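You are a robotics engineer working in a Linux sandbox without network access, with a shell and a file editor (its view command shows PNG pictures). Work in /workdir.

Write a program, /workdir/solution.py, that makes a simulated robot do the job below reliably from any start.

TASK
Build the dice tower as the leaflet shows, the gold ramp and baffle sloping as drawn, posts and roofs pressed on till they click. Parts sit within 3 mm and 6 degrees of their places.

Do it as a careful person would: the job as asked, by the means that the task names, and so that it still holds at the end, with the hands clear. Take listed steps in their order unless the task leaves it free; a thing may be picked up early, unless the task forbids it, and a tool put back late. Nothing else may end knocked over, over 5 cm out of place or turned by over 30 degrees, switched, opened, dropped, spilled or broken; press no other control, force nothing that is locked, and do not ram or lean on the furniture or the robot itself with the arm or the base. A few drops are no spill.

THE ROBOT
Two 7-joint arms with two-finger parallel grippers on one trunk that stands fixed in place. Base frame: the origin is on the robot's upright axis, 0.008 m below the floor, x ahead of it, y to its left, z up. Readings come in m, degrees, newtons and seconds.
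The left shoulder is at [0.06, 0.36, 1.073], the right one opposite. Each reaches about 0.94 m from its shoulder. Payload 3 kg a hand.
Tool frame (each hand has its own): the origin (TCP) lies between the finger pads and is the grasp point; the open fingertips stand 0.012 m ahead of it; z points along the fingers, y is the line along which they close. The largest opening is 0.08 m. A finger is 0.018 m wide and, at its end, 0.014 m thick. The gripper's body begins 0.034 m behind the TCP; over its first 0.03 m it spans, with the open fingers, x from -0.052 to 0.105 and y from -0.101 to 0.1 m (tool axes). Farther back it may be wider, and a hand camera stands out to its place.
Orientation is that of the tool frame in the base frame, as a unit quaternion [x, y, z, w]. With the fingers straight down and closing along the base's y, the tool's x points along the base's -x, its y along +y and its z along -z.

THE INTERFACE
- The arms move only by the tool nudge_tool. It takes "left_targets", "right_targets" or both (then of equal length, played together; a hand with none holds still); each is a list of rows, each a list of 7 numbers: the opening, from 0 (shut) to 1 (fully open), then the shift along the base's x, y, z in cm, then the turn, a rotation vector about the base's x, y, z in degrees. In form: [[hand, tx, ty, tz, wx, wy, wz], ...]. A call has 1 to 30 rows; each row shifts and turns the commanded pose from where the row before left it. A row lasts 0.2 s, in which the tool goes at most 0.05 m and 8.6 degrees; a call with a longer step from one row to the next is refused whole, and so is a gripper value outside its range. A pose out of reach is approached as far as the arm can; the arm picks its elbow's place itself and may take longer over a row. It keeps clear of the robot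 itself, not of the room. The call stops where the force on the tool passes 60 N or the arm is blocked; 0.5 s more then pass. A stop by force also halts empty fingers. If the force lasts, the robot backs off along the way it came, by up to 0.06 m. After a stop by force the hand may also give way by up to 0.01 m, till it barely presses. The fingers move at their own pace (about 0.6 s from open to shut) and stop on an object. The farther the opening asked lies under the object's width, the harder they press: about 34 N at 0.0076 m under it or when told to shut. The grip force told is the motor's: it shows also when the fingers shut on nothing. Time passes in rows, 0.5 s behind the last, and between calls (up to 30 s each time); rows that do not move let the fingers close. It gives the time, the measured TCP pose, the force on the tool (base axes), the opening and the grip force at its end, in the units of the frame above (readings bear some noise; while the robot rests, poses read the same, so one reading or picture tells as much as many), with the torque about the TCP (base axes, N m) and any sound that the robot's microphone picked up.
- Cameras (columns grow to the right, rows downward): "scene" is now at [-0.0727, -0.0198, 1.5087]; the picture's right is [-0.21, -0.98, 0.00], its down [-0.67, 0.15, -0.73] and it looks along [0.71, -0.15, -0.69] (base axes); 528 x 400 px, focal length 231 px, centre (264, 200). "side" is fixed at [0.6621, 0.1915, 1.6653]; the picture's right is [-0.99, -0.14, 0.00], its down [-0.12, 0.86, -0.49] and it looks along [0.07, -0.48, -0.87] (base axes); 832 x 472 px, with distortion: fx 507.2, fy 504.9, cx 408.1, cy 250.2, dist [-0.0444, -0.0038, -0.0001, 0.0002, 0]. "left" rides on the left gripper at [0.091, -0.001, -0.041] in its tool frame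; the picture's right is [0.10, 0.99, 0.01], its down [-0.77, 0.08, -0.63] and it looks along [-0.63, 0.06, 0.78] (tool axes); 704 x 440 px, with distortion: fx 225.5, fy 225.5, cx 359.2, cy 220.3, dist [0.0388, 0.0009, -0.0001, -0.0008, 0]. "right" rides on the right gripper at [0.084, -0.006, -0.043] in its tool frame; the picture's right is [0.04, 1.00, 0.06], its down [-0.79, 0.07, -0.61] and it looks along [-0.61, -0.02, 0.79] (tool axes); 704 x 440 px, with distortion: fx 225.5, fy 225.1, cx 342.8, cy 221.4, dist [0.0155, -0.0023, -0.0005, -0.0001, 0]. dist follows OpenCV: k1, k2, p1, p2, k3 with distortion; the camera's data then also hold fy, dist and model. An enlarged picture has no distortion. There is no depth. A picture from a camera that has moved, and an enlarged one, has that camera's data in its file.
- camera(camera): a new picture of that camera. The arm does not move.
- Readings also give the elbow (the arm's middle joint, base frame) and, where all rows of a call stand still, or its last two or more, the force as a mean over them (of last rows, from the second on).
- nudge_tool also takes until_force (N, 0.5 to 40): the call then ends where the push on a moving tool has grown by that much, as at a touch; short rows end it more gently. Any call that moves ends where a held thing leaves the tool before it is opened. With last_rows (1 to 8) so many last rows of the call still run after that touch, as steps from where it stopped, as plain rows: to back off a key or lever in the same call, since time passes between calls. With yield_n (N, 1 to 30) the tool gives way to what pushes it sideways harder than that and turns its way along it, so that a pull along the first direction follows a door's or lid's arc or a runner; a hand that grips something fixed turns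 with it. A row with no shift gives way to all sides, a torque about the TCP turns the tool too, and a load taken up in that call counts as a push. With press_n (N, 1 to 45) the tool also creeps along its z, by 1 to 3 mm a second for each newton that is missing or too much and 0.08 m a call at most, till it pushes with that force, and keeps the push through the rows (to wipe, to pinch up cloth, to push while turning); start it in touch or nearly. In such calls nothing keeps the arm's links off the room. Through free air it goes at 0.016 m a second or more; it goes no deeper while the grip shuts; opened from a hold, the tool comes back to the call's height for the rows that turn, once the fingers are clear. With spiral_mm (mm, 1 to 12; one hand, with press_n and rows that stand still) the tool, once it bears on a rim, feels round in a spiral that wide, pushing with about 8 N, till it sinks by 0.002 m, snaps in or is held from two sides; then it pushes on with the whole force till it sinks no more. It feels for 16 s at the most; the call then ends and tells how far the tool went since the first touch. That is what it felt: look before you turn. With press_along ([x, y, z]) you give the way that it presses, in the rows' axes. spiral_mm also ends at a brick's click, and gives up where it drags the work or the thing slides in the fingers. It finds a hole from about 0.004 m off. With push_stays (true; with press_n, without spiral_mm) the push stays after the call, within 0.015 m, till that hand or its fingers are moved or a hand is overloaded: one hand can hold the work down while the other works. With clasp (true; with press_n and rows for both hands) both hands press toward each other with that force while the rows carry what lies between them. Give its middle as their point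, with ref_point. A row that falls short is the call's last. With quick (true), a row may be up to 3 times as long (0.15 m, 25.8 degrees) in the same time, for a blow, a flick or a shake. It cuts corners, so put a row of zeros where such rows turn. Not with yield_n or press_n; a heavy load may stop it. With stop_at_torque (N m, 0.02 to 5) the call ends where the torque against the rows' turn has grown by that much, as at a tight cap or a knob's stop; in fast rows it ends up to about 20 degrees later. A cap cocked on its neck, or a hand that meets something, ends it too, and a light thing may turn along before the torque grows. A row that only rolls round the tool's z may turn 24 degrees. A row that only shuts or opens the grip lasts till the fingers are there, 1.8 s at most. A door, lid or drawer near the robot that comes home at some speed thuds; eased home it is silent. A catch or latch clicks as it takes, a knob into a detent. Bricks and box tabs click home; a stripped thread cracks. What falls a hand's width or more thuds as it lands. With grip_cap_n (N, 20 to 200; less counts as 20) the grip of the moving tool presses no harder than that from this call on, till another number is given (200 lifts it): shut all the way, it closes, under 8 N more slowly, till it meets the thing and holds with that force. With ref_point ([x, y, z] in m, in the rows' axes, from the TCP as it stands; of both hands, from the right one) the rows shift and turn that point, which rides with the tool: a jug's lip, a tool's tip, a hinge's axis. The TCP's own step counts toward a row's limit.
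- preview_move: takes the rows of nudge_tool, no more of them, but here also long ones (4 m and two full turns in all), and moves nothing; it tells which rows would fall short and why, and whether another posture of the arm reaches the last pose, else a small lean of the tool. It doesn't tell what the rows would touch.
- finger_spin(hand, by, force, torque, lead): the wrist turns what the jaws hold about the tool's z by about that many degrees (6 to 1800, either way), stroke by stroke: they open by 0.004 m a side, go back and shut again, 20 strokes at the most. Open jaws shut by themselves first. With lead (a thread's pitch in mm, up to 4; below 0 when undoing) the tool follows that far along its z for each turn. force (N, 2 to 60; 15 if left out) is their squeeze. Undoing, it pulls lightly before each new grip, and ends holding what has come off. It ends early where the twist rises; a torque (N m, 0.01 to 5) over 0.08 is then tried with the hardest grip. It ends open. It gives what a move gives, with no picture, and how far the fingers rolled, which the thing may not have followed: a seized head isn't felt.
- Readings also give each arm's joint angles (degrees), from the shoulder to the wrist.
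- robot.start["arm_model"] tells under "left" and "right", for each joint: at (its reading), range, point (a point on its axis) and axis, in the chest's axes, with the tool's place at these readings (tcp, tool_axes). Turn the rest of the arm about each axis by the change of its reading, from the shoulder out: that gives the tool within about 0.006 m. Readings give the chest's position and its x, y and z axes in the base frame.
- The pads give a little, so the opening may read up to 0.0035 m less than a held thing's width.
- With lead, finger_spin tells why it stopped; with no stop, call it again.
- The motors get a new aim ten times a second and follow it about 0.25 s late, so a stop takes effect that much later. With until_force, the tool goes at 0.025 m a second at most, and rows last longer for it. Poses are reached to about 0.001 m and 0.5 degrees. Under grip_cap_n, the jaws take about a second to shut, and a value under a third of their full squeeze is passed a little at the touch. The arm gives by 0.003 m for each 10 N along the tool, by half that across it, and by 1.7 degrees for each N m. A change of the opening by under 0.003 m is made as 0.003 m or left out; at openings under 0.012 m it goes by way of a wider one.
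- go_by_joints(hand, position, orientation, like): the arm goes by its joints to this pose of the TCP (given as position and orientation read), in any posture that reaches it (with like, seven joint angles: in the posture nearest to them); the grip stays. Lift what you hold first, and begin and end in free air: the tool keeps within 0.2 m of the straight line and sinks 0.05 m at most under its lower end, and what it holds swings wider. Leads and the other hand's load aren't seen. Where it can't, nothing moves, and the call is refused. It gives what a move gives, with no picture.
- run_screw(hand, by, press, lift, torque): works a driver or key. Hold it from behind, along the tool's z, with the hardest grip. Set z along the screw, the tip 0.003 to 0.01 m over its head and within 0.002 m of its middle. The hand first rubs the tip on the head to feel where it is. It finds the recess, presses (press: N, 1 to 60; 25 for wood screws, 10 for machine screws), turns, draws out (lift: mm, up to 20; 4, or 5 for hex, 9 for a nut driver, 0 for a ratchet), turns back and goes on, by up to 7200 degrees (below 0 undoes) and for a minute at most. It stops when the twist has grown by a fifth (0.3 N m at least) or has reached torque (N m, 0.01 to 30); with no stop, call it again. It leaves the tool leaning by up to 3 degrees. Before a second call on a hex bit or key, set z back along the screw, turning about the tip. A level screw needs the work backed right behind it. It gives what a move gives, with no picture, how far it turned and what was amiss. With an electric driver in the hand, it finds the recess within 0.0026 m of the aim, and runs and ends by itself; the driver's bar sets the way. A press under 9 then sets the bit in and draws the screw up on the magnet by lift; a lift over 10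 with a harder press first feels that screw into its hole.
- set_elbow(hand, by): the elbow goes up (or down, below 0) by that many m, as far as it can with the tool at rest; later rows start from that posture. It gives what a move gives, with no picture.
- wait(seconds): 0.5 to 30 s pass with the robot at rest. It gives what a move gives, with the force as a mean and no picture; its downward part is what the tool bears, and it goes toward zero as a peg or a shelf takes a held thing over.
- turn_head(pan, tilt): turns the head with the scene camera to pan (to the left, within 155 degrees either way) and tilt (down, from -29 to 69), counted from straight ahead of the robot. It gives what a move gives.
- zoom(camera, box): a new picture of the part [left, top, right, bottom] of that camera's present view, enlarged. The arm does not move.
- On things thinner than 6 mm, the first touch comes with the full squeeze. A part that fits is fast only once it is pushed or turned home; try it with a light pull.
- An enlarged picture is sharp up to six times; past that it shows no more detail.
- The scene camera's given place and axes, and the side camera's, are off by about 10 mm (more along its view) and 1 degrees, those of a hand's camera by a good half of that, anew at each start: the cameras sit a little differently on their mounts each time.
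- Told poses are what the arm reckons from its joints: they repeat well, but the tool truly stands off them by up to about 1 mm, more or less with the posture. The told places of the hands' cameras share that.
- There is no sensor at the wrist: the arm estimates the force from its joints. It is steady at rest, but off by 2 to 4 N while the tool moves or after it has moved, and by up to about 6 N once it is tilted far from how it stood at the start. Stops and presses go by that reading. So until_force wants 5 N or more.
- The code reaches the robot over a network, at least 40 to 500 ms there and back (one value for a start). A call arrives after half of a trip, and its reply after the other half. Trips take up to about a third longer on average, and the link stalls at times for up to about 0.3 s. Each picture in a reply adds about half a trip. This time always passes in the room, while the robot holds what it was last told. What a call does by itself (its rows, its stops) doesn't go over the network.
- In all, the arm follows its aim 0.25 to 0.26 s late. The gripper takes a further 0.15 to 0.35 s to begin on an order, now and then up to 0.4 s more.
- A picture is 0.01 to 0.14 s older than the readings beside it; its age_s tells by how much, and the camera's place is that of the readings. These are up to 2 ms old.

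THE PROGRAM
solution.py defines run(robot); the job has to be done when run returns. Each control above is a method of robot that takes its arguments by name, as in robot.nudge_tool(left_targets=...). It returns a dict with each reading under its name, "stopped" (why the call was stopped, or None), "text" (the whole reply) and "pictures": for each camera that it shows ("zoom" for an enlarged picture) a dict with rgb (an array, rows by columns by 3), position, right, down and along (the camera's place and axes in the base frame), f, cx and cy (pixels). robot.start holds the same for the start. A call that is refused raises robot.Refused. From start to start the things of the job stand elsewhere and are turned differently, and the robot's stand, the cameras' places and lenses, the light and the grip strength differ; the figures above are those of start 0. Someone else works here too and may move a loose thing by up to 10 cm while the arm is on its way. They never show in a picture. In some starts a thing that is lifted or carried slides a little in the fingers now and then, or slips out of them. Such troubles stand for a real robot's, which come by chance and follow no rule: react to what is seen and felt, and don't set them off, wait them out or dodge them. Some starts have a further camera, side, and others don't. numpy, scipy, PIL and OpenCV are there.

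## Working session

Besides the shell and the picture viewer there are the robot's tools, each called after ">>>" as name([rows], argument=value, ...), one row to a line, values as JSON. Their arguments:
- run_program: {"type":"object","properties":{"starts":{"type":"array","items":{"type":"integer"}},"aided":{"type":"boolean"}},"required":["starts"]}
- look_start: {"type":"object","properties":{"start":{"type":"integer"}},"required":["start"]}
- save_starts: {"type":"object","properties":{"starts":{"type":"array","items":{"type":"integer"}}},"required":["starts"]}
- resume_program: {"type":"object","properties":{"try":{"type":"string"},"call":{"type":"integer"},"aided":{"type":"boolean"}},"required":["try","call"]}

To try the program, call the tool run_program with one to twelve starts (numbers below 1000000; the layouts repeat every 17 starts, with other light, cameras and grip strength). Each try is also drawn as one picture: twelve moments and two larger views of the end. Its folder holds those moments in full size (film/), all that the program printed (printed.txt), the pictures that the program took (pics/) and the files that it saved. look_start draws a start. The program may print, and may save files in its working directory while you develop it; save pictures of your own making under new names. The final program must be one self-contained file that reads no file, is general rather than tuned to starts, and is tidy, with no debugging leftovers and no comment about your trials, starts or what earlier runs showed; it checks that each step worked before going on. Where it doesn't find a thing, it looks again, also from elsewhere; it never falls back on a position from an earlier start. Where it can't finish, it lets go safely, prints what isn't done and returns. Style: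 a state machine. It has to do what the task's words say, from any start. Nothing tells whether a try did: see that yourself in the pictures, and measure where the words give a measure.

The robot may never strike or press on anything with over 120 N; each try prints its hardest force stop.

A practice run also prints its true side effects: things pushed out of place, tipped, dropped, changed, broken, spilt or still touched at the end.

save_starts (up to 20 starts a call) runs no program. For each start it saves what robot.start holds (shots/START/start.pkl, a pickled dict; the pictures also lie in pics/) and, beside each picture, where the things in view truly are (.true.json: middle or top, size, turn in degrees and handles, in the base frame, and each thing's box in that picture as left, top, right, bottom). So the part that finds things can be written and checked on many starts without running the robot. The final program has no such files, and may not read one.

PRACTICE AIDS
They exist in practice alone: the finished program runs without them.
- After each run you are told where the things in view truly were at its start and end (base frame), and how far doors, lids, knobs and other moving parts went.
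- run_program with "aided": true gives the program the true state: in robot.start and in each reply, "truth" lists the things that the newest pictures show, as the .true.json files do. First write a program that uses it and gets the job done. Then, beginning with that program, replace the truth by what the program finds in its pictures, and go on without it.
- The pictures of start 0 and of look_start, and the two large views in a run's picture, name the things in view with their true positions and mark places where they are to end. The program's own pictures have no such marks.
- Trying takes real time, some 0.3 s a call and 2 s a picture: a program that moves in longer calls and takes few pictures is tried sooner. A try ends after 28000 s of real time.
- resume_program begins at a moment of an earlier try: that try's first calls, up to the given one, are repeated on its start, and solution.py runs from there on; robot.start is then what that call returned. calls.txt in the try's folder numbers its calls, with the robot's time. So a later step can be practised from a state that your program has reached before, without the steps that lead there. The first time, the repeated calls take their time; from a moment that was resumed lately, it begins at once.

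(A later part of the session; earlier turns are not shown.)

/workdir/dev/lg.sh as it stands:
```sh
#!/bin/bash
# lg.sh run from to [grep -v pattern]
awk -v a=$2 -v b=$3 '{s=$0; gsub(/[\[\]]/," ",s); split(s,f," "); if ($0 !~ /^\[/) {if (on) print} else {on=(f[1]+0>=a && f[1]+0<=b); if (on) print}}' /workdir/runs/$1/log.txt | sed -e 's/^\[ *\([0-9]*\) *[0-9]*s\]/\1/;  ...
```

```bash
cd /workdir && cat dev/run_job.py dev/run_slips.py; grep -n "def hyp" dev/hooks.py; for s in 1 9 6 12 13; do echo == $s; grep -E "TROUBLE|trouble|SLIP|DROP|drop|MOVE|move" runs/023_start$s/log.txt | cut -c1-170 | head -40; done | head -150
```

```text
def run(robot):
    robot = Counting(robot); state = None
    if 'RESUME' in globals():
        import base64
        d = pickle.loads(base64.b64decode(RESUME)); robot.start = {**d['start'], **{k: v for k, v in robot.start.items() if k != 'pictures'}}
        for p in robot.start['pictures'].values(): p['rgb'] = np.zeros((440, 704, 3))
    job = _SAVE['job'] = Job(robot); crew = _SAVE['crew'] = job.crew; state = job.survey
    if 'RESUME' in globals():
        restore(crew, d); _N[0] = d['n']; state = getattr(job, d['state'])
    states = {}
    try:
        while state:
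            name = state.__name__
            if name in ('plan', 'choose_site'):
                dump(crew, 'table.pkl'); d = pickle.load(open('table.pkl', 'rb'))
                d.update(n=_N[0], state=name, start={**{k: v for k, v in robot.start.items() if k != 'truth'}, 'pictures': {s: {k: v for k, v in p.items() if k != 'rgb'} for s, p in robot.start['pictures'].items()}}); states[_N[0]] = d
                _SAVE['target'] = None
                if len(crew.table.tower) > globals().get('PARTS', 99): break
            if name not in ('plan', 'check', 'fit'): log(name.upper(), say(job.handling.move) if name in ('take', 'drag') else '')
            n = len(job.troubles); state = job.advance(state)
            if len(job.troubles) > n: log('TROUBLE', job.troubles[-1][1])
            if 'meddle' in globals(): state = meddle(job, state)
    except Exception as e:
        log(traceback.format_exc()); print(repr(e))
    print('troubles', len(job.troubles), 'parts', crew.table and len(crew.table.tower) - 1, 'calls', _N[0], 'secs', round(time.time() - _T0))
    pickle.dump(_SAVE['trace'], open('trace.pkl', 'wb')); pickle.dump(states, open('states.pkl', 'wb')); pickle.dump(_SAVE['views'], open('views.pkl', 'wb'))


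_travel = Handling.travel; _PLAN = {}
def _slipping(h, target):
    t = h.table; n = len(t.tower) - 1; arm = h.arm
    if not _PLAN:
        rng = _PLAN['rng'] = np.random.default_rng(int(t.level * 1000))
        _PLAN['at'] = {int(rng.integers(1, 5)), int(rng.integers(5, 9)), int(rng.choice([0, 9, 14, 10, 11, 12, 13])), int(rng.integers(15, 19))}
    rng = _PLAN['rng']
    if n not in _PLAN['at'] or not h.move.seat or 'RESUME' in globals(): return _travel(h, target)
    _PLAN['at'].remove(n); log('FORCED DROP', h.thing.kind.name)
    way = (place_of(target) - h.thing.middle) * [1, 1, 0] * rng.uniform(0.2, 1.0) if rng.random() < 0.25 else None
    if way is None:
        arm.glide(shift(*rng.uniform(-2.5, 2.5, 2), rng.uniform(30, 80)) @ arm.pose, 28); arm.opening = h.grip.width + 4; arm.rise(75, 25)
    else:
        arm.glide(h.crew.cruising(arm.pose, [carry(h.held, h.thing.kind.shape.corners)]), 28); arm.glide(shift(*way * 0.6) @ arm.pose, 28); arm.opening = h.grip.width + 4; arm.glide(shift(*unit(way) * 75) @ arm.pose, 25)
    arm.set_fingers(0)
    return False
Handling.travel = _slipping
def meddle(job, state):
    return state if time.time() - _T0 < 5400 else None
85:def hyp(): r = _SAVE['refits']; return [r[0], max(r[1:4]), max(r[4:7])] + r[7:]
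== 1
[195 1335s] FORCED DROP post
[198 1340s]    carry_over TROUBLE the fingers do not hold the post shares [0.93 0.93 0.86]
[198 1340s] TROUBLE the fingers do not hold the post
[398 2258s] FORCED DROP gate wall
[401 2263s]    carry_over TROUBLE the fingers do not hold the gate wall shares [0.6  0.59 0.54]
[401 2263s] TROUBLE the fingers do not hold the gate wall
[451 2523s]    grasp TROUBLE the gate wall is not where it was shares [0.31 0.   0.  ]
[451 2523s] TROUBLE the gate wall is not where it was
[500 2791s]    grasp TROUBLE the gate wall is not where it was shares [0.36 0.34 0.  ]
[500 2791s] TROUBLE the gate wall is not where it was
[549 3017s]    grasp TROUBLE the gate wall is not where it was shares [0.3  0.28 0.  ]
[549 3017s] TROUBLE the gate wall is not where it was
[598 3240s]    grasp TROUBLE the gate wall is not where it was shares [0.37 0.33 0.  ]
[598 3240s] TROUBLE the gate wall is not where it was
[647 3465s]    grasp TROUBLE the gate wall is not where it was shares [0.32 0.25 0.  ]
[647 3465s] TROUBLE the gate wall is not where it was
[696 3685s]    grasp TROUBLE the gate wall is not where it was shares [0.29 0.   0.  ]
[696 3685s] TROUBLE the gate wall is not where it was
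[745 3911s]    grasp TROUBLE the gate wall is not where it was shares [0.3 0.  0. ]
[745 3911s] TROUBLE the gate wall is not where it was
[813 4186s]    grasp TROUBLE the gate wall is not where it was shares [0.29 0.25 0.2 ]
[813 4186s] TROUBLE the gate wall is not where it was
[868 4409s]    carry_over TROUBLE the fingers do not hold the gate wall shares [0.61 0.48 0.39]
[868 4409s] TROUBLE the fingers do not hold the gate wall
[993 4896s]    carry_over TROUBLE the fingers do not hold the gate wall shares [0.62 0.52 0.48]
[993 4896s] TROUBLE the fingers do not hold the gate wall
[1053 5105s]    carry_over TROUBLE the fingers do not hold the gate wall shares [0.58 0.44 0.41]
[1053 5105s] TROUBLE the fingers do not hold the gate wall
[1108 5300s]    grasp TROUBLE the gate wall is not where it was shares [0.47 0.43 0.38]
[1108 5300s] TROUBLE the gate wall is not where it was
== 9
[102 1040s] TROUBLE the courtyard does not slide all the way
[171 1482s] TROUBLE the courtyard does not slide all the way
[204 1643s] TROUBLE the courtyard does not slide all the way
[280 1887s] FORCED DROP post
[283 1892s]    carry_over TROUBLE the fingers do not hold the post shares [0.89 0.79 0.77]
[283 1892s] TROUBLE the fingers do not hold the post
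[612 3123s] FORCED DROP plain wall
[615 3127s]    carry_over TROUBLE the fingers do not hold the plain wall shares [0.82 0.82 0.72]
[615 3127s] TROUBLE the fingers do not hold the plain wall
[724 3433s] FORCED DROP window wall
[727 3436s]    carry_over TROUBLE the fingers do not hold the window wall shares [0.87 0.51 0.51]
[727 3436s] TROUBLE the fingers do not hold the window wall
[1073 4575s] TROUBLE the window wall is nowhere to be seen
[1407 5623s] TROUBLE the window wall is nowhere to be seen
== 6
[ 92  727s]    grasp TROUBLE the courtyard is not where it was shares [0.08 0.08 0.07]
[ 92  727s] TROUBLE the courtyard is not where it was
[127  982s] TROUBLE the courtyard does not slide all the way
[166 1201s] TROUBLE the courtyard does not slide all the way
[201 1346s] TROUBLE the courtyard does not slide all the way
[234 1494s] TROUBLE the courtyard does not slide all the way
[271 1674s] TROUBLE the courtyard does not slide all the way
[398 2007s] FORCED DROP post
[401 2010s]    carry_over TROUBLE the fingers do not hold the post shares [0.91 0.9  0.76]
[401 2010s] TROUBLE the fingers do not hold the post
[468 2396s] TROUBLE the hands find no way to fit the post
[486 2491s] TROUBLE the hands find no way to fit the post
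[505 2624s] TROUBLE the hands find no way to fit the post
== 12
[ 87 1220s] TROUBLE the courtyard does not slide all the way
[133 1383s] FORCED DROP ramp
[136 1386s]    carry_over TROUBLE the fingers do not hold the ramp shares [0.92 0.91 0.52]
[136 1386s] TROUBLE the fingers do not hold the ramp
[292 1950s] FORCED DROP post
[295 1954s]    carry_over TROUBLE the fingers do not hold the post shares [0.93 0.93 0.86]
[295 1954s] TROUBLE the fingers do not hold the post
[338 2187s] TROUBLE the hands find no way to fit the post
[357 2307s] TROUBLE the hands find no way to fit the post
[376 2415s] TROUBLE the hands find no way to fit the post
== 13
[121  731s] FORCED DROP post
[124  736s]    carry_over TROUBLE the fingers do not hold the post shares [0.87 0.67 0.62]
[124  736s] TROUBLE the fingers do not hold the post
[243 1534s] TROUBLE the hands find no way to fit the post
[261 1702s] TROUBLE the hands find no way to fit the post
[280 1829s] TROUBLE the hands find no way to fit the post
```

```bash
cd /workdir && grep -c "does not slide" runs/02[0-3]_*/log.txt | grep -v ":0"; dev/lg.sh 023_start6 60 210 | head -90
```

```text
runs/023_start12/log.txt:1
runs/023_start6/log.txt:5
runs/023_start9/log.txt:3
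67 window wall [729.9 27.5 749.8] yaw -5.6 tilt 0.0 [0.12 0.65]
67 window wall [773.4 23.2 749.8] yaw -5.6 tilt 0.0 [0.15 0.72]
67 gate wall [816.8 18.9 749.8] yaw -5.6 tilt 0.0 [0.04 0.32]
67 window wall [860.3 14.6 749.8] yaw -5.6 tilt 0.0 [0.16 0.8]
67 plain wall [814.8 -453.3 749.8] yaw 174.2 tilt 0.0 [0.02 0.06]
67 plain wall [771.4 -448.8 749.8] yaw 174.2 tilt 0.0 [0.03 0.06]
67 window wall [727.9 -444.4 749.8] yaw 174.2 tilt 0.0 [0.13 0.69]
67 plain wall [684.5 -439.9 749.8] yaw 174.2 tilt 0.0 [0.02 0.04]
69 front [549.4 -155.2 745.8] yaw -5.7 tilt 0.0
69 CHOOSE_SITE 
69 TAKE roof by right width 24 lean +0 cost 12.3 aside [567.6 -299.6 745.8] yaw -15.0 tilt 0.0
71 sight roof [-0.48 0.16 0.07 1.12] 0.88 [0.87] 
73 sight roof [0.3 0.12 0.34 0.39] 0.96 [0.96] 
79 grasped width 23.0/24.3 [-0.1 -0. 0.51 -0. -0.28 -0.] [0. -1.2 0.3]
80 SET_DOWN 
82 in hand [1.61 0.13 -0.93 0.01 -1.4 0.] [0.75, 0.94, 0.96] w 23.0 
85 ! row 10
88 SLIDE 
90 sight courtyard [0.17 -0.14 0.09 0.05] 0.9 [0.9] T [0. -0.5 0.8] yaw -0.1 tilt 0/0.0
92 UNSEEN courtyard [0. 0. 0. -0.] 0.03 [0.08] T [-76. -25.5 0.8] yaw 7.9 tilt 0/0.0
92 grasp TROUBLE the courtyard is not where it was shares [0.08 0.08 0.07]
92 TROUBLE the courtyard is not where it was
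92 RECOVER 
96 sight courtyard [72.45 27.34 -0.1 -7.79] 0.05 [0.83] T [0. -0. 0.7] yaw 0.1 tilt 0/0.0
97 sight courtyard [-0.08 -0.05 -0.3 -0.06] 0.86 [0.86] T [-0.1 -0. 0.4] yaw 0.1 tilt 0/0.0
99 sight crown [0.04 1.16 0.23 -0.01] 0.87 [0.87] T [0.4 0.1 -0.6] yaw -0.0 tilt 0/0.0
101 sight roof [-1.38 -0.51 0.01 1.2] 0.87 [0.89] 
103 sight roof [-1.47 -0.49 0. -0.72] 0.9 [0.92] 
105 sight roof [-1.82 -0.07 0. 0.16] 0.83 [0.85] 
107 sight roof [1.67 0.41 0.01 1.75] 0.96 [0.97] 
110 sight baffle [-1.27 -0.72 0.12 0.28] 0.91 [0.91] T [-0.1 0.6 -0.5] yaw 0.3 tilt 0/0.0
112 sight ramp [-0.88 0.68 0.17 0.33] 0.86 [0.86] T [1.2 0.7 -0.2] yaw -0.3 tilt 0/0.0
112 CHOOSE_SITE 
112 SLIDE 
115 sight courtyard [-0.1 0.08 0.37 0.04] 0.92 [0.92] T [-0.2 0.1 0.7] yaw 0.1 tilt 0/0.0
117 sight courtyard [-0.76 0.17 0.17 -0.03] 0.87 [0.87] T [-0.8 0.4 0.9] yaw 0.1 tilt 0/0.0
122 grasped width 5.9/6.0 [0.45 0. -0.58 0. 0.11 0.] [-0.7 -0.6 -0.3]
123 ! row 4
127 sight courtyard [1.2 -0.37 0.48 -0.05] 0.92 [0.92] T [0.9 -0.3 0.8] yaw -0.4 tilt 0/0.0
127 TROUBLE the courtyard does not slide all the way
127 RECOVER 
131 sight courtyard [-0.16 0.07 -0.01 -0.03] 0.87 [0.87] T [0.8 -0.2 0.8] yaw -0.4 tilt 0/0.0
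132 sight courtyard [-0.11 0.01 -0.02 0.] 0.87 [0.88] T [0.6 -0.1 0.8] yaw -0.4 tilt 0/0.0
134 sight crown [0.1 0.06 0.07 0.02] 0.87 [0.88] T [0.4 0.2 -0.6] yaw -0.0 tilt 0/0.0
136 sight roof [0.06 0.08 -0. 0.57] 0.88 [0.86] 
138 sight roof [0.02 0.27 0.01 0.03] 0.86 [0.84] 
140 sight roof [0.33 -0.04 0.03 0.88] 0.87 [0.88] 
142 sight roof [-0.13 -0.01 0.01 1.94] 0.95 [0.97] 
145 sight baffle [0.07 0.17 0.07 -0.03] 0.89 [0.91] T [-0. 0.8 -0.4] yaw 0.2 tilt 0/0.0
147 sight ramp [-0.15 -0.1 0.07 0.01] 0.86 [0.86] T [1. 0.6 -0.1] yaw -0.3 tilt 0/0.0
147 CHOOSE_SITE 
147 SLIDE 
150 sight courtyard [0.03 -0.3 -0.02 0.02] 0.92 [0.92] T [0.6 -0.4 0.8] yaw -0.4 tilt 0/0.0
152 sight courtyard [-0.29 0.08 -0.08 -0.02] 0.85 [0.87] T [0.3 -0.3 0.7] yaw -0.4 tilt 0/0.0
160 grasped width 5.9/6.0 [-0.43 0. -0.09 0. -0.23 0.] [-0.9 -1.3 0.4]
162 ! row 13
166 sight courtyard [4.33 -0.37 0.23 -0.32] 0.52 [0.9] T [0.5 -0.6 1.] yaw -0.5 tilt 0/0.0
166 TROUBLE the courtyard does not slide all the way
166 RECOVER 
170 sight courtyard [-0.15 0.35 -0.1 0.03] 0.79 [0.79] T [0.7 -0.3 1.] yaw -0.5 tilt 0/0.0
171 sight courtyard [0.02 -0.16 -0.27 -0.02] 0.85 [0.85] T [0.6 -0.4 0.7] yaw -0.5 tilt 0/0.0
173 sight crown [0.36 -0.06 0.1 -0.] 0.88 [0.88] T [0.6 0.5 -0.5] yaw -0.0 tilt 0/0.0
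175 sight roof [0.11 -0. 0.01 -0.24] 0.84 [0.85] 
177 sight roof [0.09 -0.01 0.01 0.05] 0.88 [0.89] 
179 sight roof [-0.33 -0.06 -0. 0.48] 0.87 [0.86] 
181 sight roof [0.11 0.12 0.01 0.57] 0.96 [0.96] 
184 sight baffle [-0.2 0.06 -0.06 0.04] 0.95 [0.95] T [-0.2 0.9 -0.4] yaw 0.3 tilt 0/0.0
186 sight ramp [-0.21 0.15 0.01 0.05] 0.86 [0.86] T [0.8 0.7 -0.1] yaw -0.2 tilt 0/0.0
186 CHOOSE_SITE 
186 SLIDE 
189 sight courtyard [0. -0.36 0.23 -0.01] 0.89 [0.89] T [0.3 -0.6 0.9] yaw -0.6 tilt 0/0.0
191 sight courtyard [-0.31 -0.1 0.32 -0.03] 0.83 [0.83] T [0.1 -0.4 1.2] yaw -0.6 tilt 0/0.0
196 grasped width 5.9/6.0 [0.66 0. -0.01 0. 0.26 0.] [-1.6 -0.1 -0.3]
197 ! row 17
201 sight courtyard [1.74 0.18 0.29 -0.13] 0.86 [0.86] T [-0. -0.2 1.] yaw 0.2 tilt 0/0.0
201 TROUBLE the courtyard does not slide all the way
201 RECOVER 
205 sight courtyard [-0.15 0.03 -0.17 -0.02] 0.83 [0.83] T [0. -0. 0.8] yaw 0.2 tilt 0/0.0
206 sight courtyard [-0. 0.03 -0.28 0.01] 0.91 [0.91] T [0. -0. 0.5] yaw 0.2 tilt 0/0.0
208 sight crown [-0.35 0.1 0.18 -0.01] 0.86 [0.88] T [0.4 0.2 -0.3] yaw -0.0 tilt 0/0.0
210 sight roof [0. -0.05 -0. 0.09] 0.85 [0.87] 
```

```bash
cd /workdir && cat dev/hooks.py | cut -c1-220; cat dev/tr.py
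```

```text
# ---- development hooks
import pickle, time, traceback, builtins
np.set_printoptions(suppress=True, precision=2, linewidth=200)
_LOG = open('log.txt', 'w'); _T0 = time.time(); _N = [0]; _SAVE = dict(views=[])
def log(*a):
    print('[%3d %4.0fs]' % (_N[0], time.time() - _T0), *a, file=_LOG, flush=True)
def brief(T): return '%s yaw %.1f tilt %.1f' % (place_of(T).round(1), yaw_of(T), tilt_of(T))
class Counting:
    def __init__(s, r): s._r = r; s.start = r.start; s.Refused = r.Refused; s.truth = {}
    def __getattr__(s, n):
        def call(**k):
            out = getattr(s._r, n)(**k); _N[0] += 1
            side = 'left' if 'left_targets' in k or k.get('camera') == 'left' else 'right'
            _SAVE.setdefault('trace', {})[_N[0]] = (n, side, k, {a: b for a, b in out.items() if a.startswith(side) or a in ('clock', 'stopped')})
            extra = [l for l in out['text'].split('\n') if l and not l.startswith(('stops so far', 'clock', 'left_', 'right_', 'chest', 'head ', 'left joints', 'right joints'))]
            if extra and n != 'zoom': log('   !', ' | '.join(extra)[:330].replace('the commanded pose now lies on the row\'s line, as far along as the tool got', ''))
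            if n == 'zoom': _SAVE['truth'] = out.get('truth'); _SAVE['pic'] = out['pictures']['zoom']
            return out
        return call
def spy(owner, name, after):
    f = getattr(owner, name) if owner else globals()[name]
    static = owner and isinstance(owner.__dict__[name], staticmethod)
    def g(*a, **k):
        r = f(*a, **k); after(r, *a, **k); return r
    if owner: setattr(owner, name, staticmethod(g) if static else g)
    else: globals()[name] = g
def _look(v, arm, *a, **k):
    v.n = _N[0]; _SAVE['views'].append(dict(n=v.n, pose=v.pose, tool=arm.pose, width=arm.width, white=arm.white, side=arm.side, truth=_SAVE['truth'], f=v.focal, cx=v.centre[0] + .5, cy=v.centre[1] + .5, told=camera_pose(
        jpg=cv2.imencode('.jpg', np.asarray(_SAVE['pic']['rgb'], np.uint8)[..., ::-1], [cv2.IMWRITE_JPEG_QUALITY, 95, cv2.IMWRITE_JPEG_SAMPLING_FACTOR, cv2.IMWRITE_JPEG_SAMPLING_FACTOR_444])[1].tobytes()))
spy(Arm, 'look', _look)
spy(Crew, 'calibrate', lambda r, c, arm: log('calibrated', arm.side, place_of(arm.mount_error), turn_between(np.eye(4), arm.mount_error), arm.white, 'f', arm.lens['f']))
spy(Crew, '_measure_courtyard', lambda r, c, kit, arm, *a: log('court', r, brief(c.table.courtyard.pose), 'scale %.4f level %.2f' % (c.table.kit.scale, c.table.level), place_of(arm.mount_error), turn_between(np.eye(4), a
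spy(None, 'adjust', lambda r, *a: _SAVE.update(shares=np.array([m.mean() for m in r[1]])))
spy(None, 'fits', lambda r, *a, **k: _SAVE.update(share=np.array([x[1] for x in r]), cm=[]))
spy(None, 'colour_match', lambda r, *a, **k: _SAVE['cm'].append(r))
spy(Crew, '_courtyard_at', lambda r, *a: log('court at', r[0] is not None and brief(r[0]), _SAVE.get('share')))
spy(Crew, '_recognise', lambda r, c, kind, v, g, *a: log('  recognise', kind.name, 'view', v.n, g.mean(0).round(), 'share', _SAVE['share'], 'fill,spill', *np.array(_SAVE['cm']).T, 'FOUND ' + brief(r[0].pose) if r else ''
spy(Crew, 'inspect_racks', lambda r, c: [log('  ', w.kind.name, brief(w.pose), np.array(t)) for w, t in r.items()])
spy(Crew, 'find_front', lambda r, c: log('front', brief(c.table.front)))
def dump(crew, name):
    t = crew.table
    seats = sum(t.kit.steps, []) if t else []
    pickle.dump(dict(scale=t.kit.scale, level=t.level, front=t.front, things=[(x.kind.name, x.pose, x.seat and seats.index(x.seat), x.rack and t.things.index(x.rack)) for x in t.things],
        arms=[(a.mount, a.mount_error, a.white, a.opening, {k: v for k, v in a.lens.items() if k != 'rgb'}, a in crew.out) for a in crew.arms]) if t else None, open(name, 'wb'))
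def compare(crew, truth):
    for t in truth or []:
        c = np.array(t['centre']) * 1000; key = t['name'].split()[-1]
        mine = [x for x in crew.table.things if x.kind.name.split()[-1] == key]
        if mine:
            m = min(mine, key=lambda x: length(x.middle - c)); d = m.middle - c
            dy = wrap(yaw_of(m.pose) - t['yaw'] - 90, 360 / len(m.kind.turns))
            bad = length(d) > 3 or abs(dy) > 2 or (key == 'wall' and m.kind.name != t['name'])
            log('   truth', t['name'], d.round(1), round(dy, 1), 'tilt', t['tilt'], 'BAD' if bad else '')
            if bad: print('BAD', t['name'], m.kind.name, d.round(1), round(dy, 1))
def six(T): return np.r_[place_of(T), turn_between(np.eye(4), T)].round(2)
def table_state(crew):
    t = crew.table; seats = sum(t.kit.steps, [])
    return dict(scale=t.kit.scale, level=t.level, front=t.front, things=[(x.kind.name, x.pose, x.seat and seats.index(x.seat), x.rack and t.things.index(x.rack)) for x in t.things])
def restore(crew, d):
    kit = Kit(d['scale']); kinds = {k.name: k for k in vars(kit).values() if isinstance(k, Kind)}; seats = sum(kit.steps, [])
    t = crew.table = Table(kit, d['things'][0][1]); t.level = d['level']; t.front = d['front']
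    t.things += [Thing(kinds[n], p, None if s is None else seats[s]) for n, p, s, rk in d['things'][1:]]
    for x, (n, p, s, rk) in zip(t.things, d['things']):
        if rk: x.rack = t.things[rk]
    crew.out = set()
    for a, s in zip(crew.arms, d['arms']):
        a.mount, a.mount_error, a.white, a.opening, lens, out = s; a.lens = dict(lens, rgb=np.zeros((440, 704, 3)))
        if out: crew.out.add(a)
def around(owner, name, before, after):
    f = getattr(owner, name)
    def g(*a, **k):
        b = before(*a, **k)
        try: r = f(*a, **k)
        except Trouble as e: log('  ', name, 'TROUBLE', e, 'shares', _SAVE.get('share')); raise
        after(b, r, *a, **k); return r
    setattr(owner, name, g)
def vs_truth(thing):
    key = thing.kind.name.split()[-1]
    ts = [t for t in _SAVE.get('truth') or [] if t['name'].split()[-1] == key]
    if not ts: return ''
    t = min(ts, key=lambda t: length(np.array(t['centre']) * 1000 - thing.middle))
    return 'vs truth %s yaw %.1f tilt %s/%.1f' % ((thing.middle - np.array(t['centre']) * 1000).round(1), wrap(yaw_of(thing.pose) - t['yaw'], 90), t['tilt'], tilt_of(thing.pose))
def hyp(): r = _SAVE['refits']; return [r[0], max(r[1:4]), max(r[4:7])] + r[7:]
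def _note_table(v, arm, *a, **k):
    c = _SAVE.get('crew')
    if c and c.table: _SAVE['views'][-1]['table'] = table_state(c)
spy(Arm, 'look', _note_table)
spy(None, 'refit', lambda r, *a, **k: _SAVE.setdefault('refits', []).append(round(r[1], 2)))
around(Crew, 'sight', lambda c, arm, t, *a: (t.pose.copy(), _SAVE.update(refits=[]))[0], lambda b, r, c, arm, t, *a: log('  sight' if r else '  UNSEEN', t.kind.name, six(inverse(b) @ t.pose)[[0, 1, 2, 5]], _SAVE['refits'
around(Handling, 'grasp', lambda *a: 0, lambda b, r, h: log('  grasped width %.1f/%.1f' % (h.arm.width, h.grip.width), six(h.held @ h.grip.pose), h.arm.reading('contact_force')))
spy(None, 'presence', lambda r, *a: _SAVE.setdefault('pres', []).append(round(r, 2)))
around(Crew, 'sees_seated', lambda *a: _SAVE.update(pres=[]), lambda b, r, c, arm, t: log('  seated' if r else '  NOT SEATED', t.kind.name, _SAVE['pres'], vs_truth(t)))
spy(Crew, '_likeliest', lambda r, c, t, *a: log('    likeliest', [(round(m, 2), carry(p, t.kind.shape.middle).round().tolist(), round(tilt_of(p))) for m, p in r[:1]]))
spy(Crew, 'seek', lambda r, c, t, near: log('  SEEK', t.kind.name, near.round(), r and brief(t.pose), vs_truth(t)))
around(Handling, 'carry_over', lambda h, *a: _SAVE.update(refits=[]), lambda b, r, h, *a: log('  in hand', six(h.held @ h.grip.pose), hyp(), 'w %.1f' % h.arm.width, vs_truth(h.thing)))
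def _aimed(b, r, h, *a):
    _SAVE['target'] = r; log('  aim: hand', six(h.held @ h.grip.pose), 'tower', six(inverse(h.goal) @ r), hyp(), vs_truth(h.thing))
around(Handling, 'aim', lambda h, *a: _SAVE.update(refits=[]), _aimed)
around(Handling, 'steer', lambda *a: _N[0], lambda b, r, h, goal, p, tol: tol < 0.4 and log('  steered', _N[0] - b, carry(h.arm.pose, p) - carry(goal, p), turn_between(goal, h.arm.pose)))
def _followed(b, r, arm, poses, **k):
    h = _SAVE['job'].handling
    if k and h and h.held is not None and _SAVE.get('target') is not None:
        log('  ', {a: b for a, b in k.items() if a != 'press_along'}, 'free' if r else 'STOP', 'at', six(inverse(_SAVE['target']) @ arm.pose @ h.held), 'F', arm.reading('contact_force'), 'w %.1f' % arm.width, 'CLICK' if 
    elif r and not k and length(place_of(arm.pose) - place_of(poses[-1])) > 5: log('   SHORT', place_of(arm.pose) - place_of(poses[-1]))
around(Arm, 'follow', lambda *a, **k: 0, _followed)
def say(m):
    if not m.arm: return '%s: none %.0f' % (m.thing.kind.name, m.cost)
    return '%s by %s width %.0f lean %+d cost %.1f %s' % (m.thing.kind.name, m.arm.side, m.grip.width, round(np.degrees(np.arcsin(-m.grip.pose[2, 0]))), m.cost, place_of(m.seat.pose).round() if m.seat else 'aside ' + bri
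import pickle,numpy as np,sys
np.set_printoptions(suppress=True,precision=1,linewidth=200)
T=pickle.load(open('/workdir/runs/%s/trace.pkl'%sys.argv[1],'rb'))
for n in range(int(sys.argv[2]),int(sys.argv[3])+1):
    name,side,k,r=T[n]
    if side+'_position' not in r: continue
    rows=np.array(k.get(side+'_targets',[[0]*7]))
    print(' '.join(' '.join(map(str,(n,side[0],len(rows),rows[0,0].round(2),(rows[:,1:].sum(0)*[10,10,10,1,1,1]),'->',np.array(r[side+'_position'])*1000,r[side+'_contact_force'],round(r[side+'_width']*1000,1),r['clock'],r[side+'_joint angles'] if len(sys.argv)>4 else '',(r['stopped'] or '')[-20:]))).split()))
```

```bash
cd /workdir && python3 dev/tr.py 023_start6 120 124; python3 dev/tr.py 023_start6 159 163; python3 dev/tr.py 023_start6 195 198;  dev/lg.sh 023_start6 218 310 "sight (roof|crown|baffle|ramp)" | head -50; cat runs/023_start6/printed.txt | cut -c1-300 | head
```

```text
120 r 1 0.19 [-0.1 0.8 -0.2 -0.1 0.2 -0.1] -> [ 764.8 -244.8 769.2] [-1.0, 0.2, -0.2] 15.4 365.6
121 r 1 0.19 [-0.2 -0.3 -0.2 -0. 0.1 -0.1] -> [ 764.7 -244.9 769. ] [-1.1, 0.3, -0.2] 15.4 366.5
122 r 3 0.0 [0. 0. 0. 0. 0. 0.] -> [ 764.1 -244.9 768.3] [-0.7, -0.6, -0.3] 5.9 368.3
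123 r 30 0.0 [-112.8 27.7 2.5 0. -0. -22.7] -> [ 758.9 -243.5 768.1] [-1.6, 0.1, -0.1] 5.9 369.8 long as the tool got
124 r 3 0.19 [0. 0. 0. 0. 0. 0.] -> [ 759.8 -243.4 767.9] [0.5, 0.0, -0.9] 14.8 371.4
159 r 1 0.19 [ 0.3 0.3 0.1 0. 0.1 -0.1] -> [ 760.4 -243.7 768.7] [-0.6, -0.7, 0.2] 15.3 465.9
160 r 3 0.0 [0. 0. 0. 0. 0. 0.] -> [ 760.3 -243.9 768.6] [-0.9, -1.3, 0.4] 5.9 467.6
161 r 30 0.0 [-107.7 27.9 3.1 -0. 0. -22.7] -> [ 653.2 -216.9 770.2] [2.4, -0.4, -1.7] 5.9 474.2
162 r 30 0.0 [-79.6 93.7 0. -0. 0. -52.5] -> [ 607.8 -195.3 770.1] [-4.4, 0.7, -0.7] 5.9 477.5 long as the tool got
163 r 3 0.19 [0. 0. 0. 0. 0. 0.] -> [ 609.6 -195.2 770.1] [0.4, -0.7, -1.0] 14.8 479.2
195 r 1 0.19 [ 0.5 -0.1 0.8 0.1 0. 0. ] -> [ 609.3 -197.6 769.2] [-0.4, 0.3, -0.7] 15.1 569.0
196 r 3 0.0 [0. 0. 0. 0. 0. 0.] -> [ 609.1 -197.3 769.2] [-1.6, -0.1, -0.3] 5.9 570.6
197 r 30 0.0 [-42.7 117.5 2.5 0. -0. -37.7] -> [ 581.2 -144. 770. ] [-3.8, 1.1, -0.7] 5.9 574.6 long as the tool got
198 r 3 0.19 [0. 0. 0. 0. 0. 0.] -> [ 582.2 -145. 769.9] [-0.4, -1.3, -1.1] 14.8 576.3
221 CHOOSE_SITE 
221 SLIDE 
223 sight courtyard [-0.29 0.95 0.49 0.28] 0.86 [0.87] T [0.7 0.4 1.] yaw 0.5 tilt 0/0.0
225 sight courtyard [0.06 -0.48 0.42 -0.06] 0.78 [0.78] T [0.3 0.3 1.4] yaw 0.4 tilt 0/0.0
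229 grasped width 5.9/6.0 [-0.21 0. 0.39 0. 0. 0.] [0.7 -1.8 1.1]
230 ! row 3
234 sight courtyard [-0.02 0.76 0.52 0.06] 0.86 [0.86] T [0.7 0.2 1.] yaw 0.2 tilt 0/0.0
234 TROUBLE the courtyard does not slide all the way
234 RECOVER 
239 sight courtyard [0.43 -0.81 -0.17 -0.27] 0.84 [0.84] T [0.2 -0.3 0.9] yaw -0.0 tilt 0/0.0
240 sight courtyard [0. 0.04 -0.24 0.01] 0.9 [0.9] T [0.2 -0.3 0.6] yaw -0.0 tilt 0/0.0
255 CHOOSE_SITE 
255 SLIDE 
257 sight courtyard [-0.39 0.69 0.34 0.27] 0.86 [0.86] T [0.7 0.1 1.] yaw 0.2 tilt 0/0.0
259 sight courtyard [0.02 0.06 0.65 -0.02] 0.78 [0.78] T [0.7 0.1 1.6] yaw 0.2 tilt 0/0.0
266 grasped width 5.9/6.0 [-0.38 0. 0.1 0. 0.09 0.] [-1.5 -2. -0.6]
267 ! row 7
271 sight courtyard [0.27 1.14 0.24 -0.02] 0.86 [0.86] T [1.1 0.4 0.9] yaw -0.2 tilt 0/0.0
271 TROUBLE the courtyard does not slide all the way
271 RECOVER 
276 sight courtyard [0.46 -1.15 -0.12 -0.28] 0.82 [0.82] T [0.2 -0. 0.8] yaw -0.4 tilt 0/0.0
277 sight courtyard [0.05 -0.14 -0.12 -0.01] 0.91 [0.91] T [0. -0.1 0.6] yaw -0.4 tilt 0/0.0
292 CHOOSE_SITE 
292 SLIDE 
294 sight courtyard [-0.42 1.11 0.38 0.28] 0.87 [0.86] T [1. 0.3 1.] yaw -0.2 tilt 0/0.0
296 sight courtyard [0.3 -0.33 0.51 -0.03] 0.79 [0.79] T [0.6 0. 1.5] yaw -0.2 tilt 0/0.0
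300 grasped width 5.9/6.0 [0.15 0. -0.1 0. -0.08 0.] [0.3 -0.9 1.1]
305 sight courtyard [0.39 0.6 0.16 0.13] 0.86 [0.86] T [1.1 0.5 0.8] yaw 0.4 tilt 0/0.0
305 DRAG ramp by left width 0 lean +0 cost 5.5 aside [832.3 161.2 746.2] yaw 3.7 tilt 0.0
The tower is not finished: the hands find no way to fit the post. Not fitted: post, gate wall, plain wall, plain wall, plain wall, baffle, window wall, window wall, window wall, window wall, crown, roof, roof, roof, roof.
troubles 10 parts 4 calls 507 secs 2642
```

```bash
cd /workdir && dev/lg.sh 023_start9 66 240 "sight (roof|crown|baffle|ramp)|wall \[" | head -50; echo; dev/lg.sh 023_start12 66 125 "sight (roof|crown|baffle|ramp)|wall \[" | head -30; cat dev/off.py | cut -c1-200
```

```text
67 recognise baffle view 67 [492. 105. 747.] share [0.23 0.2 0.2 0.19 0.19] fill,spill [0.8 0.6 0.45 0.51 0.68] [0.6 0.43 0.28 0.34 0.35] 
67 recognise ramp view 67 [492. 105. 747.] share [0.43 0.41 0.4 0.39 0.23] fill,spill [0.83 0.96 0.01 0.97 0.71] [0.44 0.48 0.39 0.47 0.4] 
68 recognise baffle view 68 [676. 215. 747.] share [0.87 0.86 0.57 0.38 0.28] fill,spill [1. 1. 0.8 0.85 0.85] [0. 0. 0.2 0.13 0.13] FOUND [682.9 216.9 736.1] yaw -26.0 tilt 0.0
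69 recognise ramp view 69 [835. 280. 747.] share [0.84 0.83 0.82 0.34 0.27] fill,spill [0.99 0.99 0.99 0.89 0.98] [0. 0. 0. 0.17 0.21] FOUND [828.2 276.7 736.5] yaw 8.6 tilt 0.0
84 front [547.7 -102.7 737.] yaw 0.0 tilt 0.0
84 CHOOSE_SITE 
84 SLIDE 
86 sight courtyard [0.03 -0.35 0.43 -0.02] 0.91 [0.91] T [0. 0.5 2.4] yaw 0.0 tilt 0/0.0
88 sight courtyard [-0.05 -0.23 -0.61 0.03] 0.86 [0.86] T [0.1 0.3 1.8] yaw 0.0 tilt 0/0.0
97 grasped width 5.9/6.0 [0.13 0. 0.46 -0. -0.36 0.] [1.8 -0.1 0.9]
98 ! row 11
102 sight courtyard [-0.18 0.03 0.28 0.09] 0.9 [0.9] T [-0.4 -0.3 2.2] yaw -0.0 tilt 0/0.0
102 TROUBLE the courtyard does not slide all the way
102 RECOVER 
106 sight courtyard [0.24 0.77 0.04 0.05] 0.84 [0.84] T [-0.4 0.5 2.3] yaw 0.0 tilt 0/0.0
107 sight courtyard [-0.08 -0.08 -0.03 -0.] 0.88 [0.88] T [-0.4 0.4 2.2] yaw 0.0 tilt 0/0.0
115 UNSEEN roof [-0. 0. 0. -0.] 0.0 [0.] 
117 UNSEEN roof [-0. 0. 0. -0.] 0.0 [0.] 
119 UNSEEN roof [-0. 0. 0. -0.] 0.0 [0.] 
132 likeliest [(np.float64(0.85), [855.0, -214.0, 757.0], 0)]
132 likeliest [(np.float64(0.86), [855.0, -214.0, 757.0], 1)]
145 likeliest [(np.float64(0.84), [856.0, -214.0, 757.0], 0)]
145 SEEK roof [780. -251. 757.] [855.6 -214.2 737.] yaw -163.4 tilt 0.0 
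153 CHOOSE_SITE 
153 SLIDE 
157 sight courtyard [-0.17 -0.78 -0.02 -0.04] 0.9 [0.9] T [-0.4 -0.4 2.2] yaw -0.0 tilt 0/0.0
159 sight courtyard [0.21 0.1 -0.65 0.11] 0.89 [0.88] T [-0.2 -0.3 1.6] yaw 0.1 tilt 0/0.0
164 grasped width 5.9/6.0 [0.22 0. 0.24 0. 0.34 0.] [-0.3 0.3 0.6]
167 ! row 11
171 sight courtyard [0.79 -0.23 -0.39 0.34] 0.87 [0.87] T [-0. 0.8 1.8] yaw 0.3 tilt 0/0.0
171 TROUBLE the courtyard does not slide all the way
171 RECOVER 
175 sight courtyard [-0.28 0.44 0.02 0.02] 0.86 [0.86] T [0.3 1.1 1.9] yaw 0.3 tilt 0/0.0
176 sight courtyard [-0.02 -0.06 0. -0.02] 0.9 [0.9] T [0.3 1.2 1.9] yaw 0.3 tilt 0/0.0
191 CHOOSE_SITE 
191 SLIDE 
193 sight courtyard [-0.58 -0.33 -0.28 -0.1] 0.86 [0.86] T [-0. 1.7 1.6] yaw 0.2 tilt 0/0.0
195 sight courtyard [0.9 0.39 -0.33 0.09] 0.69 [0.68] T [0.4 0.8 1.2] yaw 0.2 tilt 0/0.0
199 grasped width 5.9/6.0 [-0. 0. -0.13 0. 0. 0.] [0.2 0.5 0.5]
200 ! row 17
204 sight courtyard [-0.43 -0.35 -0.15 -0.13] 0.85 [0.86] T [-0. 1.5 1.7] yaw -0.4 tilt 0/0.0
204 TROUBLE the courtyard does not slide all the way
204 RECOVER 
208 sight courtyard [0.02 -1.75 -0.08 0.06] 0.87 [0.87] T [-1.8 1.5 1.6] yaw -0.4 tilt 0/0.0
209 sight courtyard [0. -0.16 0. -0.01] 0.88 [0.88] T [-2. 1.5 1.6] yaw -0.4 tilt 0/0.0
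225 CHOOSE_SITE 
225 TAKE ramp by left width 50 lean +8 cost 0.5 [0. 0. -3.]
232 grasped width 50.0/49.8 [0.29 0. 0.41 0. 0.04 0.] [-2.2 0.8 0.7]
235 in hand [-0.14 0.04 -0.14 0.01 0.29 0.] [0.62, 0.31, 0.72] w 50.0 T [0.5 -0.1 1.3] yaw -0.2 tilt 0/0.5
236 sight courtyard [-0.19 1.84 0.37 -0.06] 0.84 [0.83] T [-0.1 1.6 2.] yaw -0.4 tilt 0/0.0

72 front [549.8 -126.9 734.] yaw -2.0 tilt 0.0
72 CHOOSE_SITE 
72 SLIDE 
74 sight courtyard [0.13 -0.01 0.07 0.05] 0.91 [0.91] T [-0. -1.4 0.2] yaw 0.3 tilt 0/0.0
76 sight courtyard [-0.21 0.43 -0.18 -0.04] 0.86 [0.87] T [-0.3 -1. 0.] yaw 0.3 tilt 0/0.0
80 grasped width 5.9/5.7 [0.22 0. 0.48 0. 0.11 0.] [-1.2 1.7 2.]
83 ! row 23
87 sight courtyard [2.81 0.05 0.14 -0.14] 0.51 [0.86] T [-0. -1.2 0.3] yaw 0.2 tilt 0/0.0
87 TROUBLE the courtyard does not slide all the way
87 RECOVER 
91 sight courtyard [-0.38 0.06 -0.07 -0.05] 0.78 [0.78] T [0.1 -0.8 0.2] yaw 0.2 tilt 0/0.0
92 sight courtyard [0.12 -0.08 -0.07 0.03] 0.9 [0.9] T [-0. -0.9 0.1] yaw 0.2 tilt 0/0.0
107 CHOOSE_SITE 
107 DRAG ramp by left width 0 lean -33 cost 14.8 aside [849.7 214.2 733.7] yaw 14.1 tilt 0.0
118 ! row 5
122 TAKE ramp by left width 47 lean +8 cost 2.1 [0. 0. -3.]
import os
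os.environ.setdefault('OMP_NUM_THREADS','1'); os.environ.setdefault('OPENBLAS_NUM_THREADS','1')
import sys,glob,pickle,time,json
sys.path.insert(0,'/workdir/dev')
import numpy as np, cv2
from tools import load_pic, tile
from PIL import Image
np.set_printoptions(suppress=True, precision=2, linewidth=200)
for _f in sorted(glob.glob('/workdir/src/*.py')): exec(compile(open(_f).read(),_f,'exec'),globals())
def rundir(r): return r if r.startswith('/') else '/workdir/runs/'+r
def metas(r): return {m['n']:m for m in pickle.load(open(rundir(r)+'/views.pkl','rb'))}
def picfile(r,n): return glob.glob(rundir(r)+'/pics/%03d_*.png'%n)[0]
def view_of(r,n,M=None):
    m=(M or metas(r))[n]; p=dict(m,rgb=np.ascontiguousarray(cv2.imdecode(np.frombuffer(m['jpg'],np.uint8),1)[...,::-1]))
    v=View(p,m['pose'],fingers_at(m['tool'],m['width']),m['white']); v.n=n; v.meta=m; v.rgb=p['rgb']; return v
def table_of(r,name='table.pkl'):
    d=pickle.load(open(rundir(r)+'/'+name,'rb')); return table_from(d)
_kits={}
def table_from(d):
    if d['scale'] not in _kits: _kits[d['scale']]=Kit(d['scale'])
    kit=_kits[d['scale']]; kinds={k.name:k for k in vars(kit).values() if isinstance(k,Kind)}; seats=sum(kit.steps,[])
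    t=Table(kit,d['things'][0][1]); t.level=d['level']; t.front=d['front']
    t.things+= [Thing(kinds[n],p,None if s is None else seats[s]) for n,p,s,rk in d['things'][1:]]
    for x,(n,p,s,rk) in zip(t.things,d['things']):
        if rk and rk is not True: x.rack=t.things[rk]
    t.saved=d
    return t
def draw(v,pairs=(),others=(),col=(255,0,0),im=None):
    im=(v.rgb.copy() if im is None else im)
    if pairs:
        P,_=edges_of(pairs,v,others,most=5000)
        for u in v.project(P):
            cv2.circle(im,(int(round(u[0]*8)),int(round(u[1]*8))),4,col,-1,cv2.LINE_AA,3)
    cv2.putText(im,str(v.n),(3,14),0,.5,(255,255,0),1)
    return im
class _R: start=pickle.load(open('/workdir/shots/0/start.pkl','rb'))
def fake_arms(): return [Arm(_R,'right'),Arm(_R,'left')]
def layout(n): return table_from(pickle.load(open('/workdir/dev/tables/%d.pkl'%n,'rb')))
def say(m):
    if not m.arm: return '%s:%s'%(m.thing.kind.name[:2],'BLOCKED' if m.cost>=BLOCKED else 'relay%.0f'%m.cost)
    lean=np.degrees(np.arcsin(-m.grip.pose[2,0]))
    return '%s:%s%s%+d/%.0f'%(m.thing.kind.name[:2],m.arm.side[0].upper(),'e' if m.grip.width>55 else '',round(lean),m.cost)
def topmap(t,extra=(),k=0.7,label=''):
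    im=np.full((int(560*k),int(1400*k),3),235,np.uint8)
    f=lambda P:np.c_[(520-P[:,1])*k,(1020-P[:,0])*k].round().astype(np.int32)
    col={'red':(200,30,30),'blue':(40,70,180),'green':(60,150,160),'warm':(220,180,80)}
    for x in t.things:
        for s in x.kind.shape.solids:
            c=(90,90,90) if 'wall' in x.kind.name and 'rack' not in x.kind.name else col[x.kind.colour]
            h=cv2.convexHull(f(carry(x.pose,s))); cv2.fillConvexPoly(im,h,c); cv2.polylines(im,[h],True,(0,0,0),1)
        if x.kind.name=='ramp': cv2.line(im,*map(tuple,f(carry(x.pose,[(17,-25,0),(17,25,0)])).tolist()),(0,0,0),2)
    for p,c in extra: cv2.polylines(im,[f(carry(p,rectangle(-146,56,-56,56)*t.kit.scale)),f(carry(p,rectangle(-56,56,-56,56)*t.kit.scale))],True,c,1)
    if t.front is not None: cv2.polylines(im,[f(carry(t.front,[(0,-900,0),(0,900,0)]))],False,(0,0,0),1)
    for y in (360,-360):
        for r in (740,790,870): cv2.polylines(im,[f(ring(r,0,60,y,200))],True,(170,170,170),1)
    cv2.putText(im,label,(5,20),0,.7,(0,0,0),2)
    return im
def shown(r,ns,cols=3,out='/tmp/v.png',overlay=True,k=1.0):
    M=metas(r); ims=[]
    for n in ns:
        v=view_of(r,n,M); t=table_from(M[n]['table']) if 'table' in M[n] and overlay else None
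        im=draw(v,pairs_of(t.things) if t else ())
        ims.append(cv2.resize(im,None,fx=k,fy=k,interpolation=cv2.INTER_AREA))
    tile(ims,cols,out)
```

```bash
cd /workdir && grep -n -A8 "def slide(self, path" runs/021_start23/solution.py | cut -c1-170; grep -h "^\[\(123\|162\|197\|230\|267\) " runs/023_start6/log.txt | cut -c1-300; grep -h "^\[\( 98\|167\|200\) " runs/023_start9/log.txt | cut -c1-300; python3 dev/tr.py 023_start9 97 99;python3 dev/tr.py 023_start9 164 168; python3 dev/tr.py 023_start9 199 201; python3 dev/tr.py 023_start12 80 84; grep -c SLIDE runs/02[0-3]_*/log.txt | tr '\n' ' ' | sed 's/runs\///g; s/\/log.txt//g'
```

```text
2047:    def slide(self, path):
2048-        """Slides the courtyard through these poses."""
2049-        arm = self.arm
2050-        self.grasp()
2051-        tools = [arm.pose] + [self.tool_for(pose, 3) for pose in path]
2052-        free = arm.follow(sum((arm.between(a, b, 5, 3) for a, b in zip(tools, tools[1:])), []), until_force=2 * TOUCH_N)
2053-        self.let_go()
2054-        self.table.put_courtyard(shift(*self.thing.pose[:2, 3], path[0][2, 3]) @ turn(z=yaw_of(self.thing.pose)))
2055-        self.sight(self.thing)
[123  977s]    ! stopped in row 4 (right hand): the force on the tool changed by as much as was asked; 
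[162 1196s]    ! stopped in row 13 (right hand): the force on the tool changed by as much as was asked; 
[197 1341s]    ! stopped in row 17 (right hand): the force on the tool changed by as much as was asked; 
[230 1488s]    ! stopped in row 3 (left hand): the force on the tool changed by as much as was asked; 
[267 1669s]    ! stopped in row 7 (left hand): the force on the tool changed by as much as was asked; 
[ 98 1033s]    ! stopped in row 11 (right hand): the force on the tool changed by as much as was asked; 
[167 1477s]    ! stopped in row 11 (right hand): the force on the tool changed by as much as was asked; 
[200 1637s]    ! stopped in row 17 (left hand): the force on the tool changed by as much as was asked; 
97 r 3 0.0 [0. 0. 0. 0. 0. 0.] -> [ 790.1 -209.1 760.2] [1.8, -0.1, 0.9] 5.9 340.5
98 r 30 0.0 [-114.7 39.9 3.2 -0. -0. -50.9] -> [ 754.2 -205.9 760.1] [-3.9, -2.1, 1.1] 5.9 343.4 long as the tool got
99 r 3 0.19 [0. 0. 0. 0. 0. 0.] -> [ 754.2 -205.9 760.1] [1.4, -1.2, 0.8] 15.2 345.9
164 r 3 0.0 [0. 0. 0. 0. 0. 0.] -> [ 754.4 -206.2 759.8] [-0.3, 0.3, 0.6] 5.9 572.8
165 r 30 0.0 [-105.4 57.3 3.7 -0. -0. -49.5] -> [ 649.9 -150.8 760.7] [4.3, -2.6, -1.1] 5.9 579.5
166 r 30 0.0 [-74.9 85.8 0. -0. 0. -36.7] -> [574.7 -64.5 761.1] [-0.3, -3.9, 0.1] 5.9 586.3
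167 r 24 0.0 [-19. 93.3 0. 0. 0. -18.7] -> [562.1 -23.8 760.9] [0.4, 2.4, -0.5] 5.9 589.2 long as the tool got
168 r 3 0.19 [0. 0. 0. 0. 0. 0.] -> [562.4 -25.7 763.1] [-0.7, -0.4, -0.7] 14.8 590.8
199 l 3 0.0 [0. 0. 0. 0. 0. 0.] -> [561.8 -25.2 759.1] [0.2, 0.5, 0.5] 5.9 679.6
200 l 17 0.0 [-6.7 57.4 3.6 -0. -0. -7.6] -> [561.1 26.1 759.8] [-6.4, 3.6, 0.7] 5.9 683.7 long as the tool got
201 l 3 0.19 [0. 0. 0. 0. 0. 0.] -> [562.4 25.1 763.1] [1.2, 1.4, -0.3] 15.2 685.5
80 r 3 0.0 [0. 0. 0. 0. 0. 0.] -> [ 808.5 -214.9 756.3] [-1.2, 1.7, 2.0] 5.9 303.5
81 r 30 0.0 [-108.1 24.9 3.1 -0. -0. -37.5] -> [ 700.8 -190.5 757.6] [2.0, -0.9, 0.4] 5.9 310.2
82 r 30 0.0 [-93.6 53.8 0. -0. -0. -27. ] -> [ 607.4 -137.6 758.1] [1.6, -3.9, 1.9] 5.9 316.8
83 r 25 0.0 [-45.8 97.2 0. 0. 0. -33. ] -> [570. -51. 758.2] [-3.1, 1.1, 0.7] 5.9 322.1 long as the tool got
84 r 3 0.19 [0. 0. 0. 0. 0. 0.] -> [572.5 -51.8 759. ] [-0.5, 0.0, 2.1] 15.6 323.6
020_start1:0 020_start10:0 020_start12:0 020_start13:0 020_start15:0 020_start2:0 020_start5:0 020_start7:0 021_start20:2 021_start22:1 021_start23:1 021_start24:0 021_start25:1 021_start27:1 021_start28:2 021_start29:1 021_start30:1 021_start31:1 021_start32:1 021_start43:1 023_start1:1 023_start11:1 023_start12:1 023_start13:1 023_start3:1 023_start6:7 023_start7:0 023_start9:3 
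```

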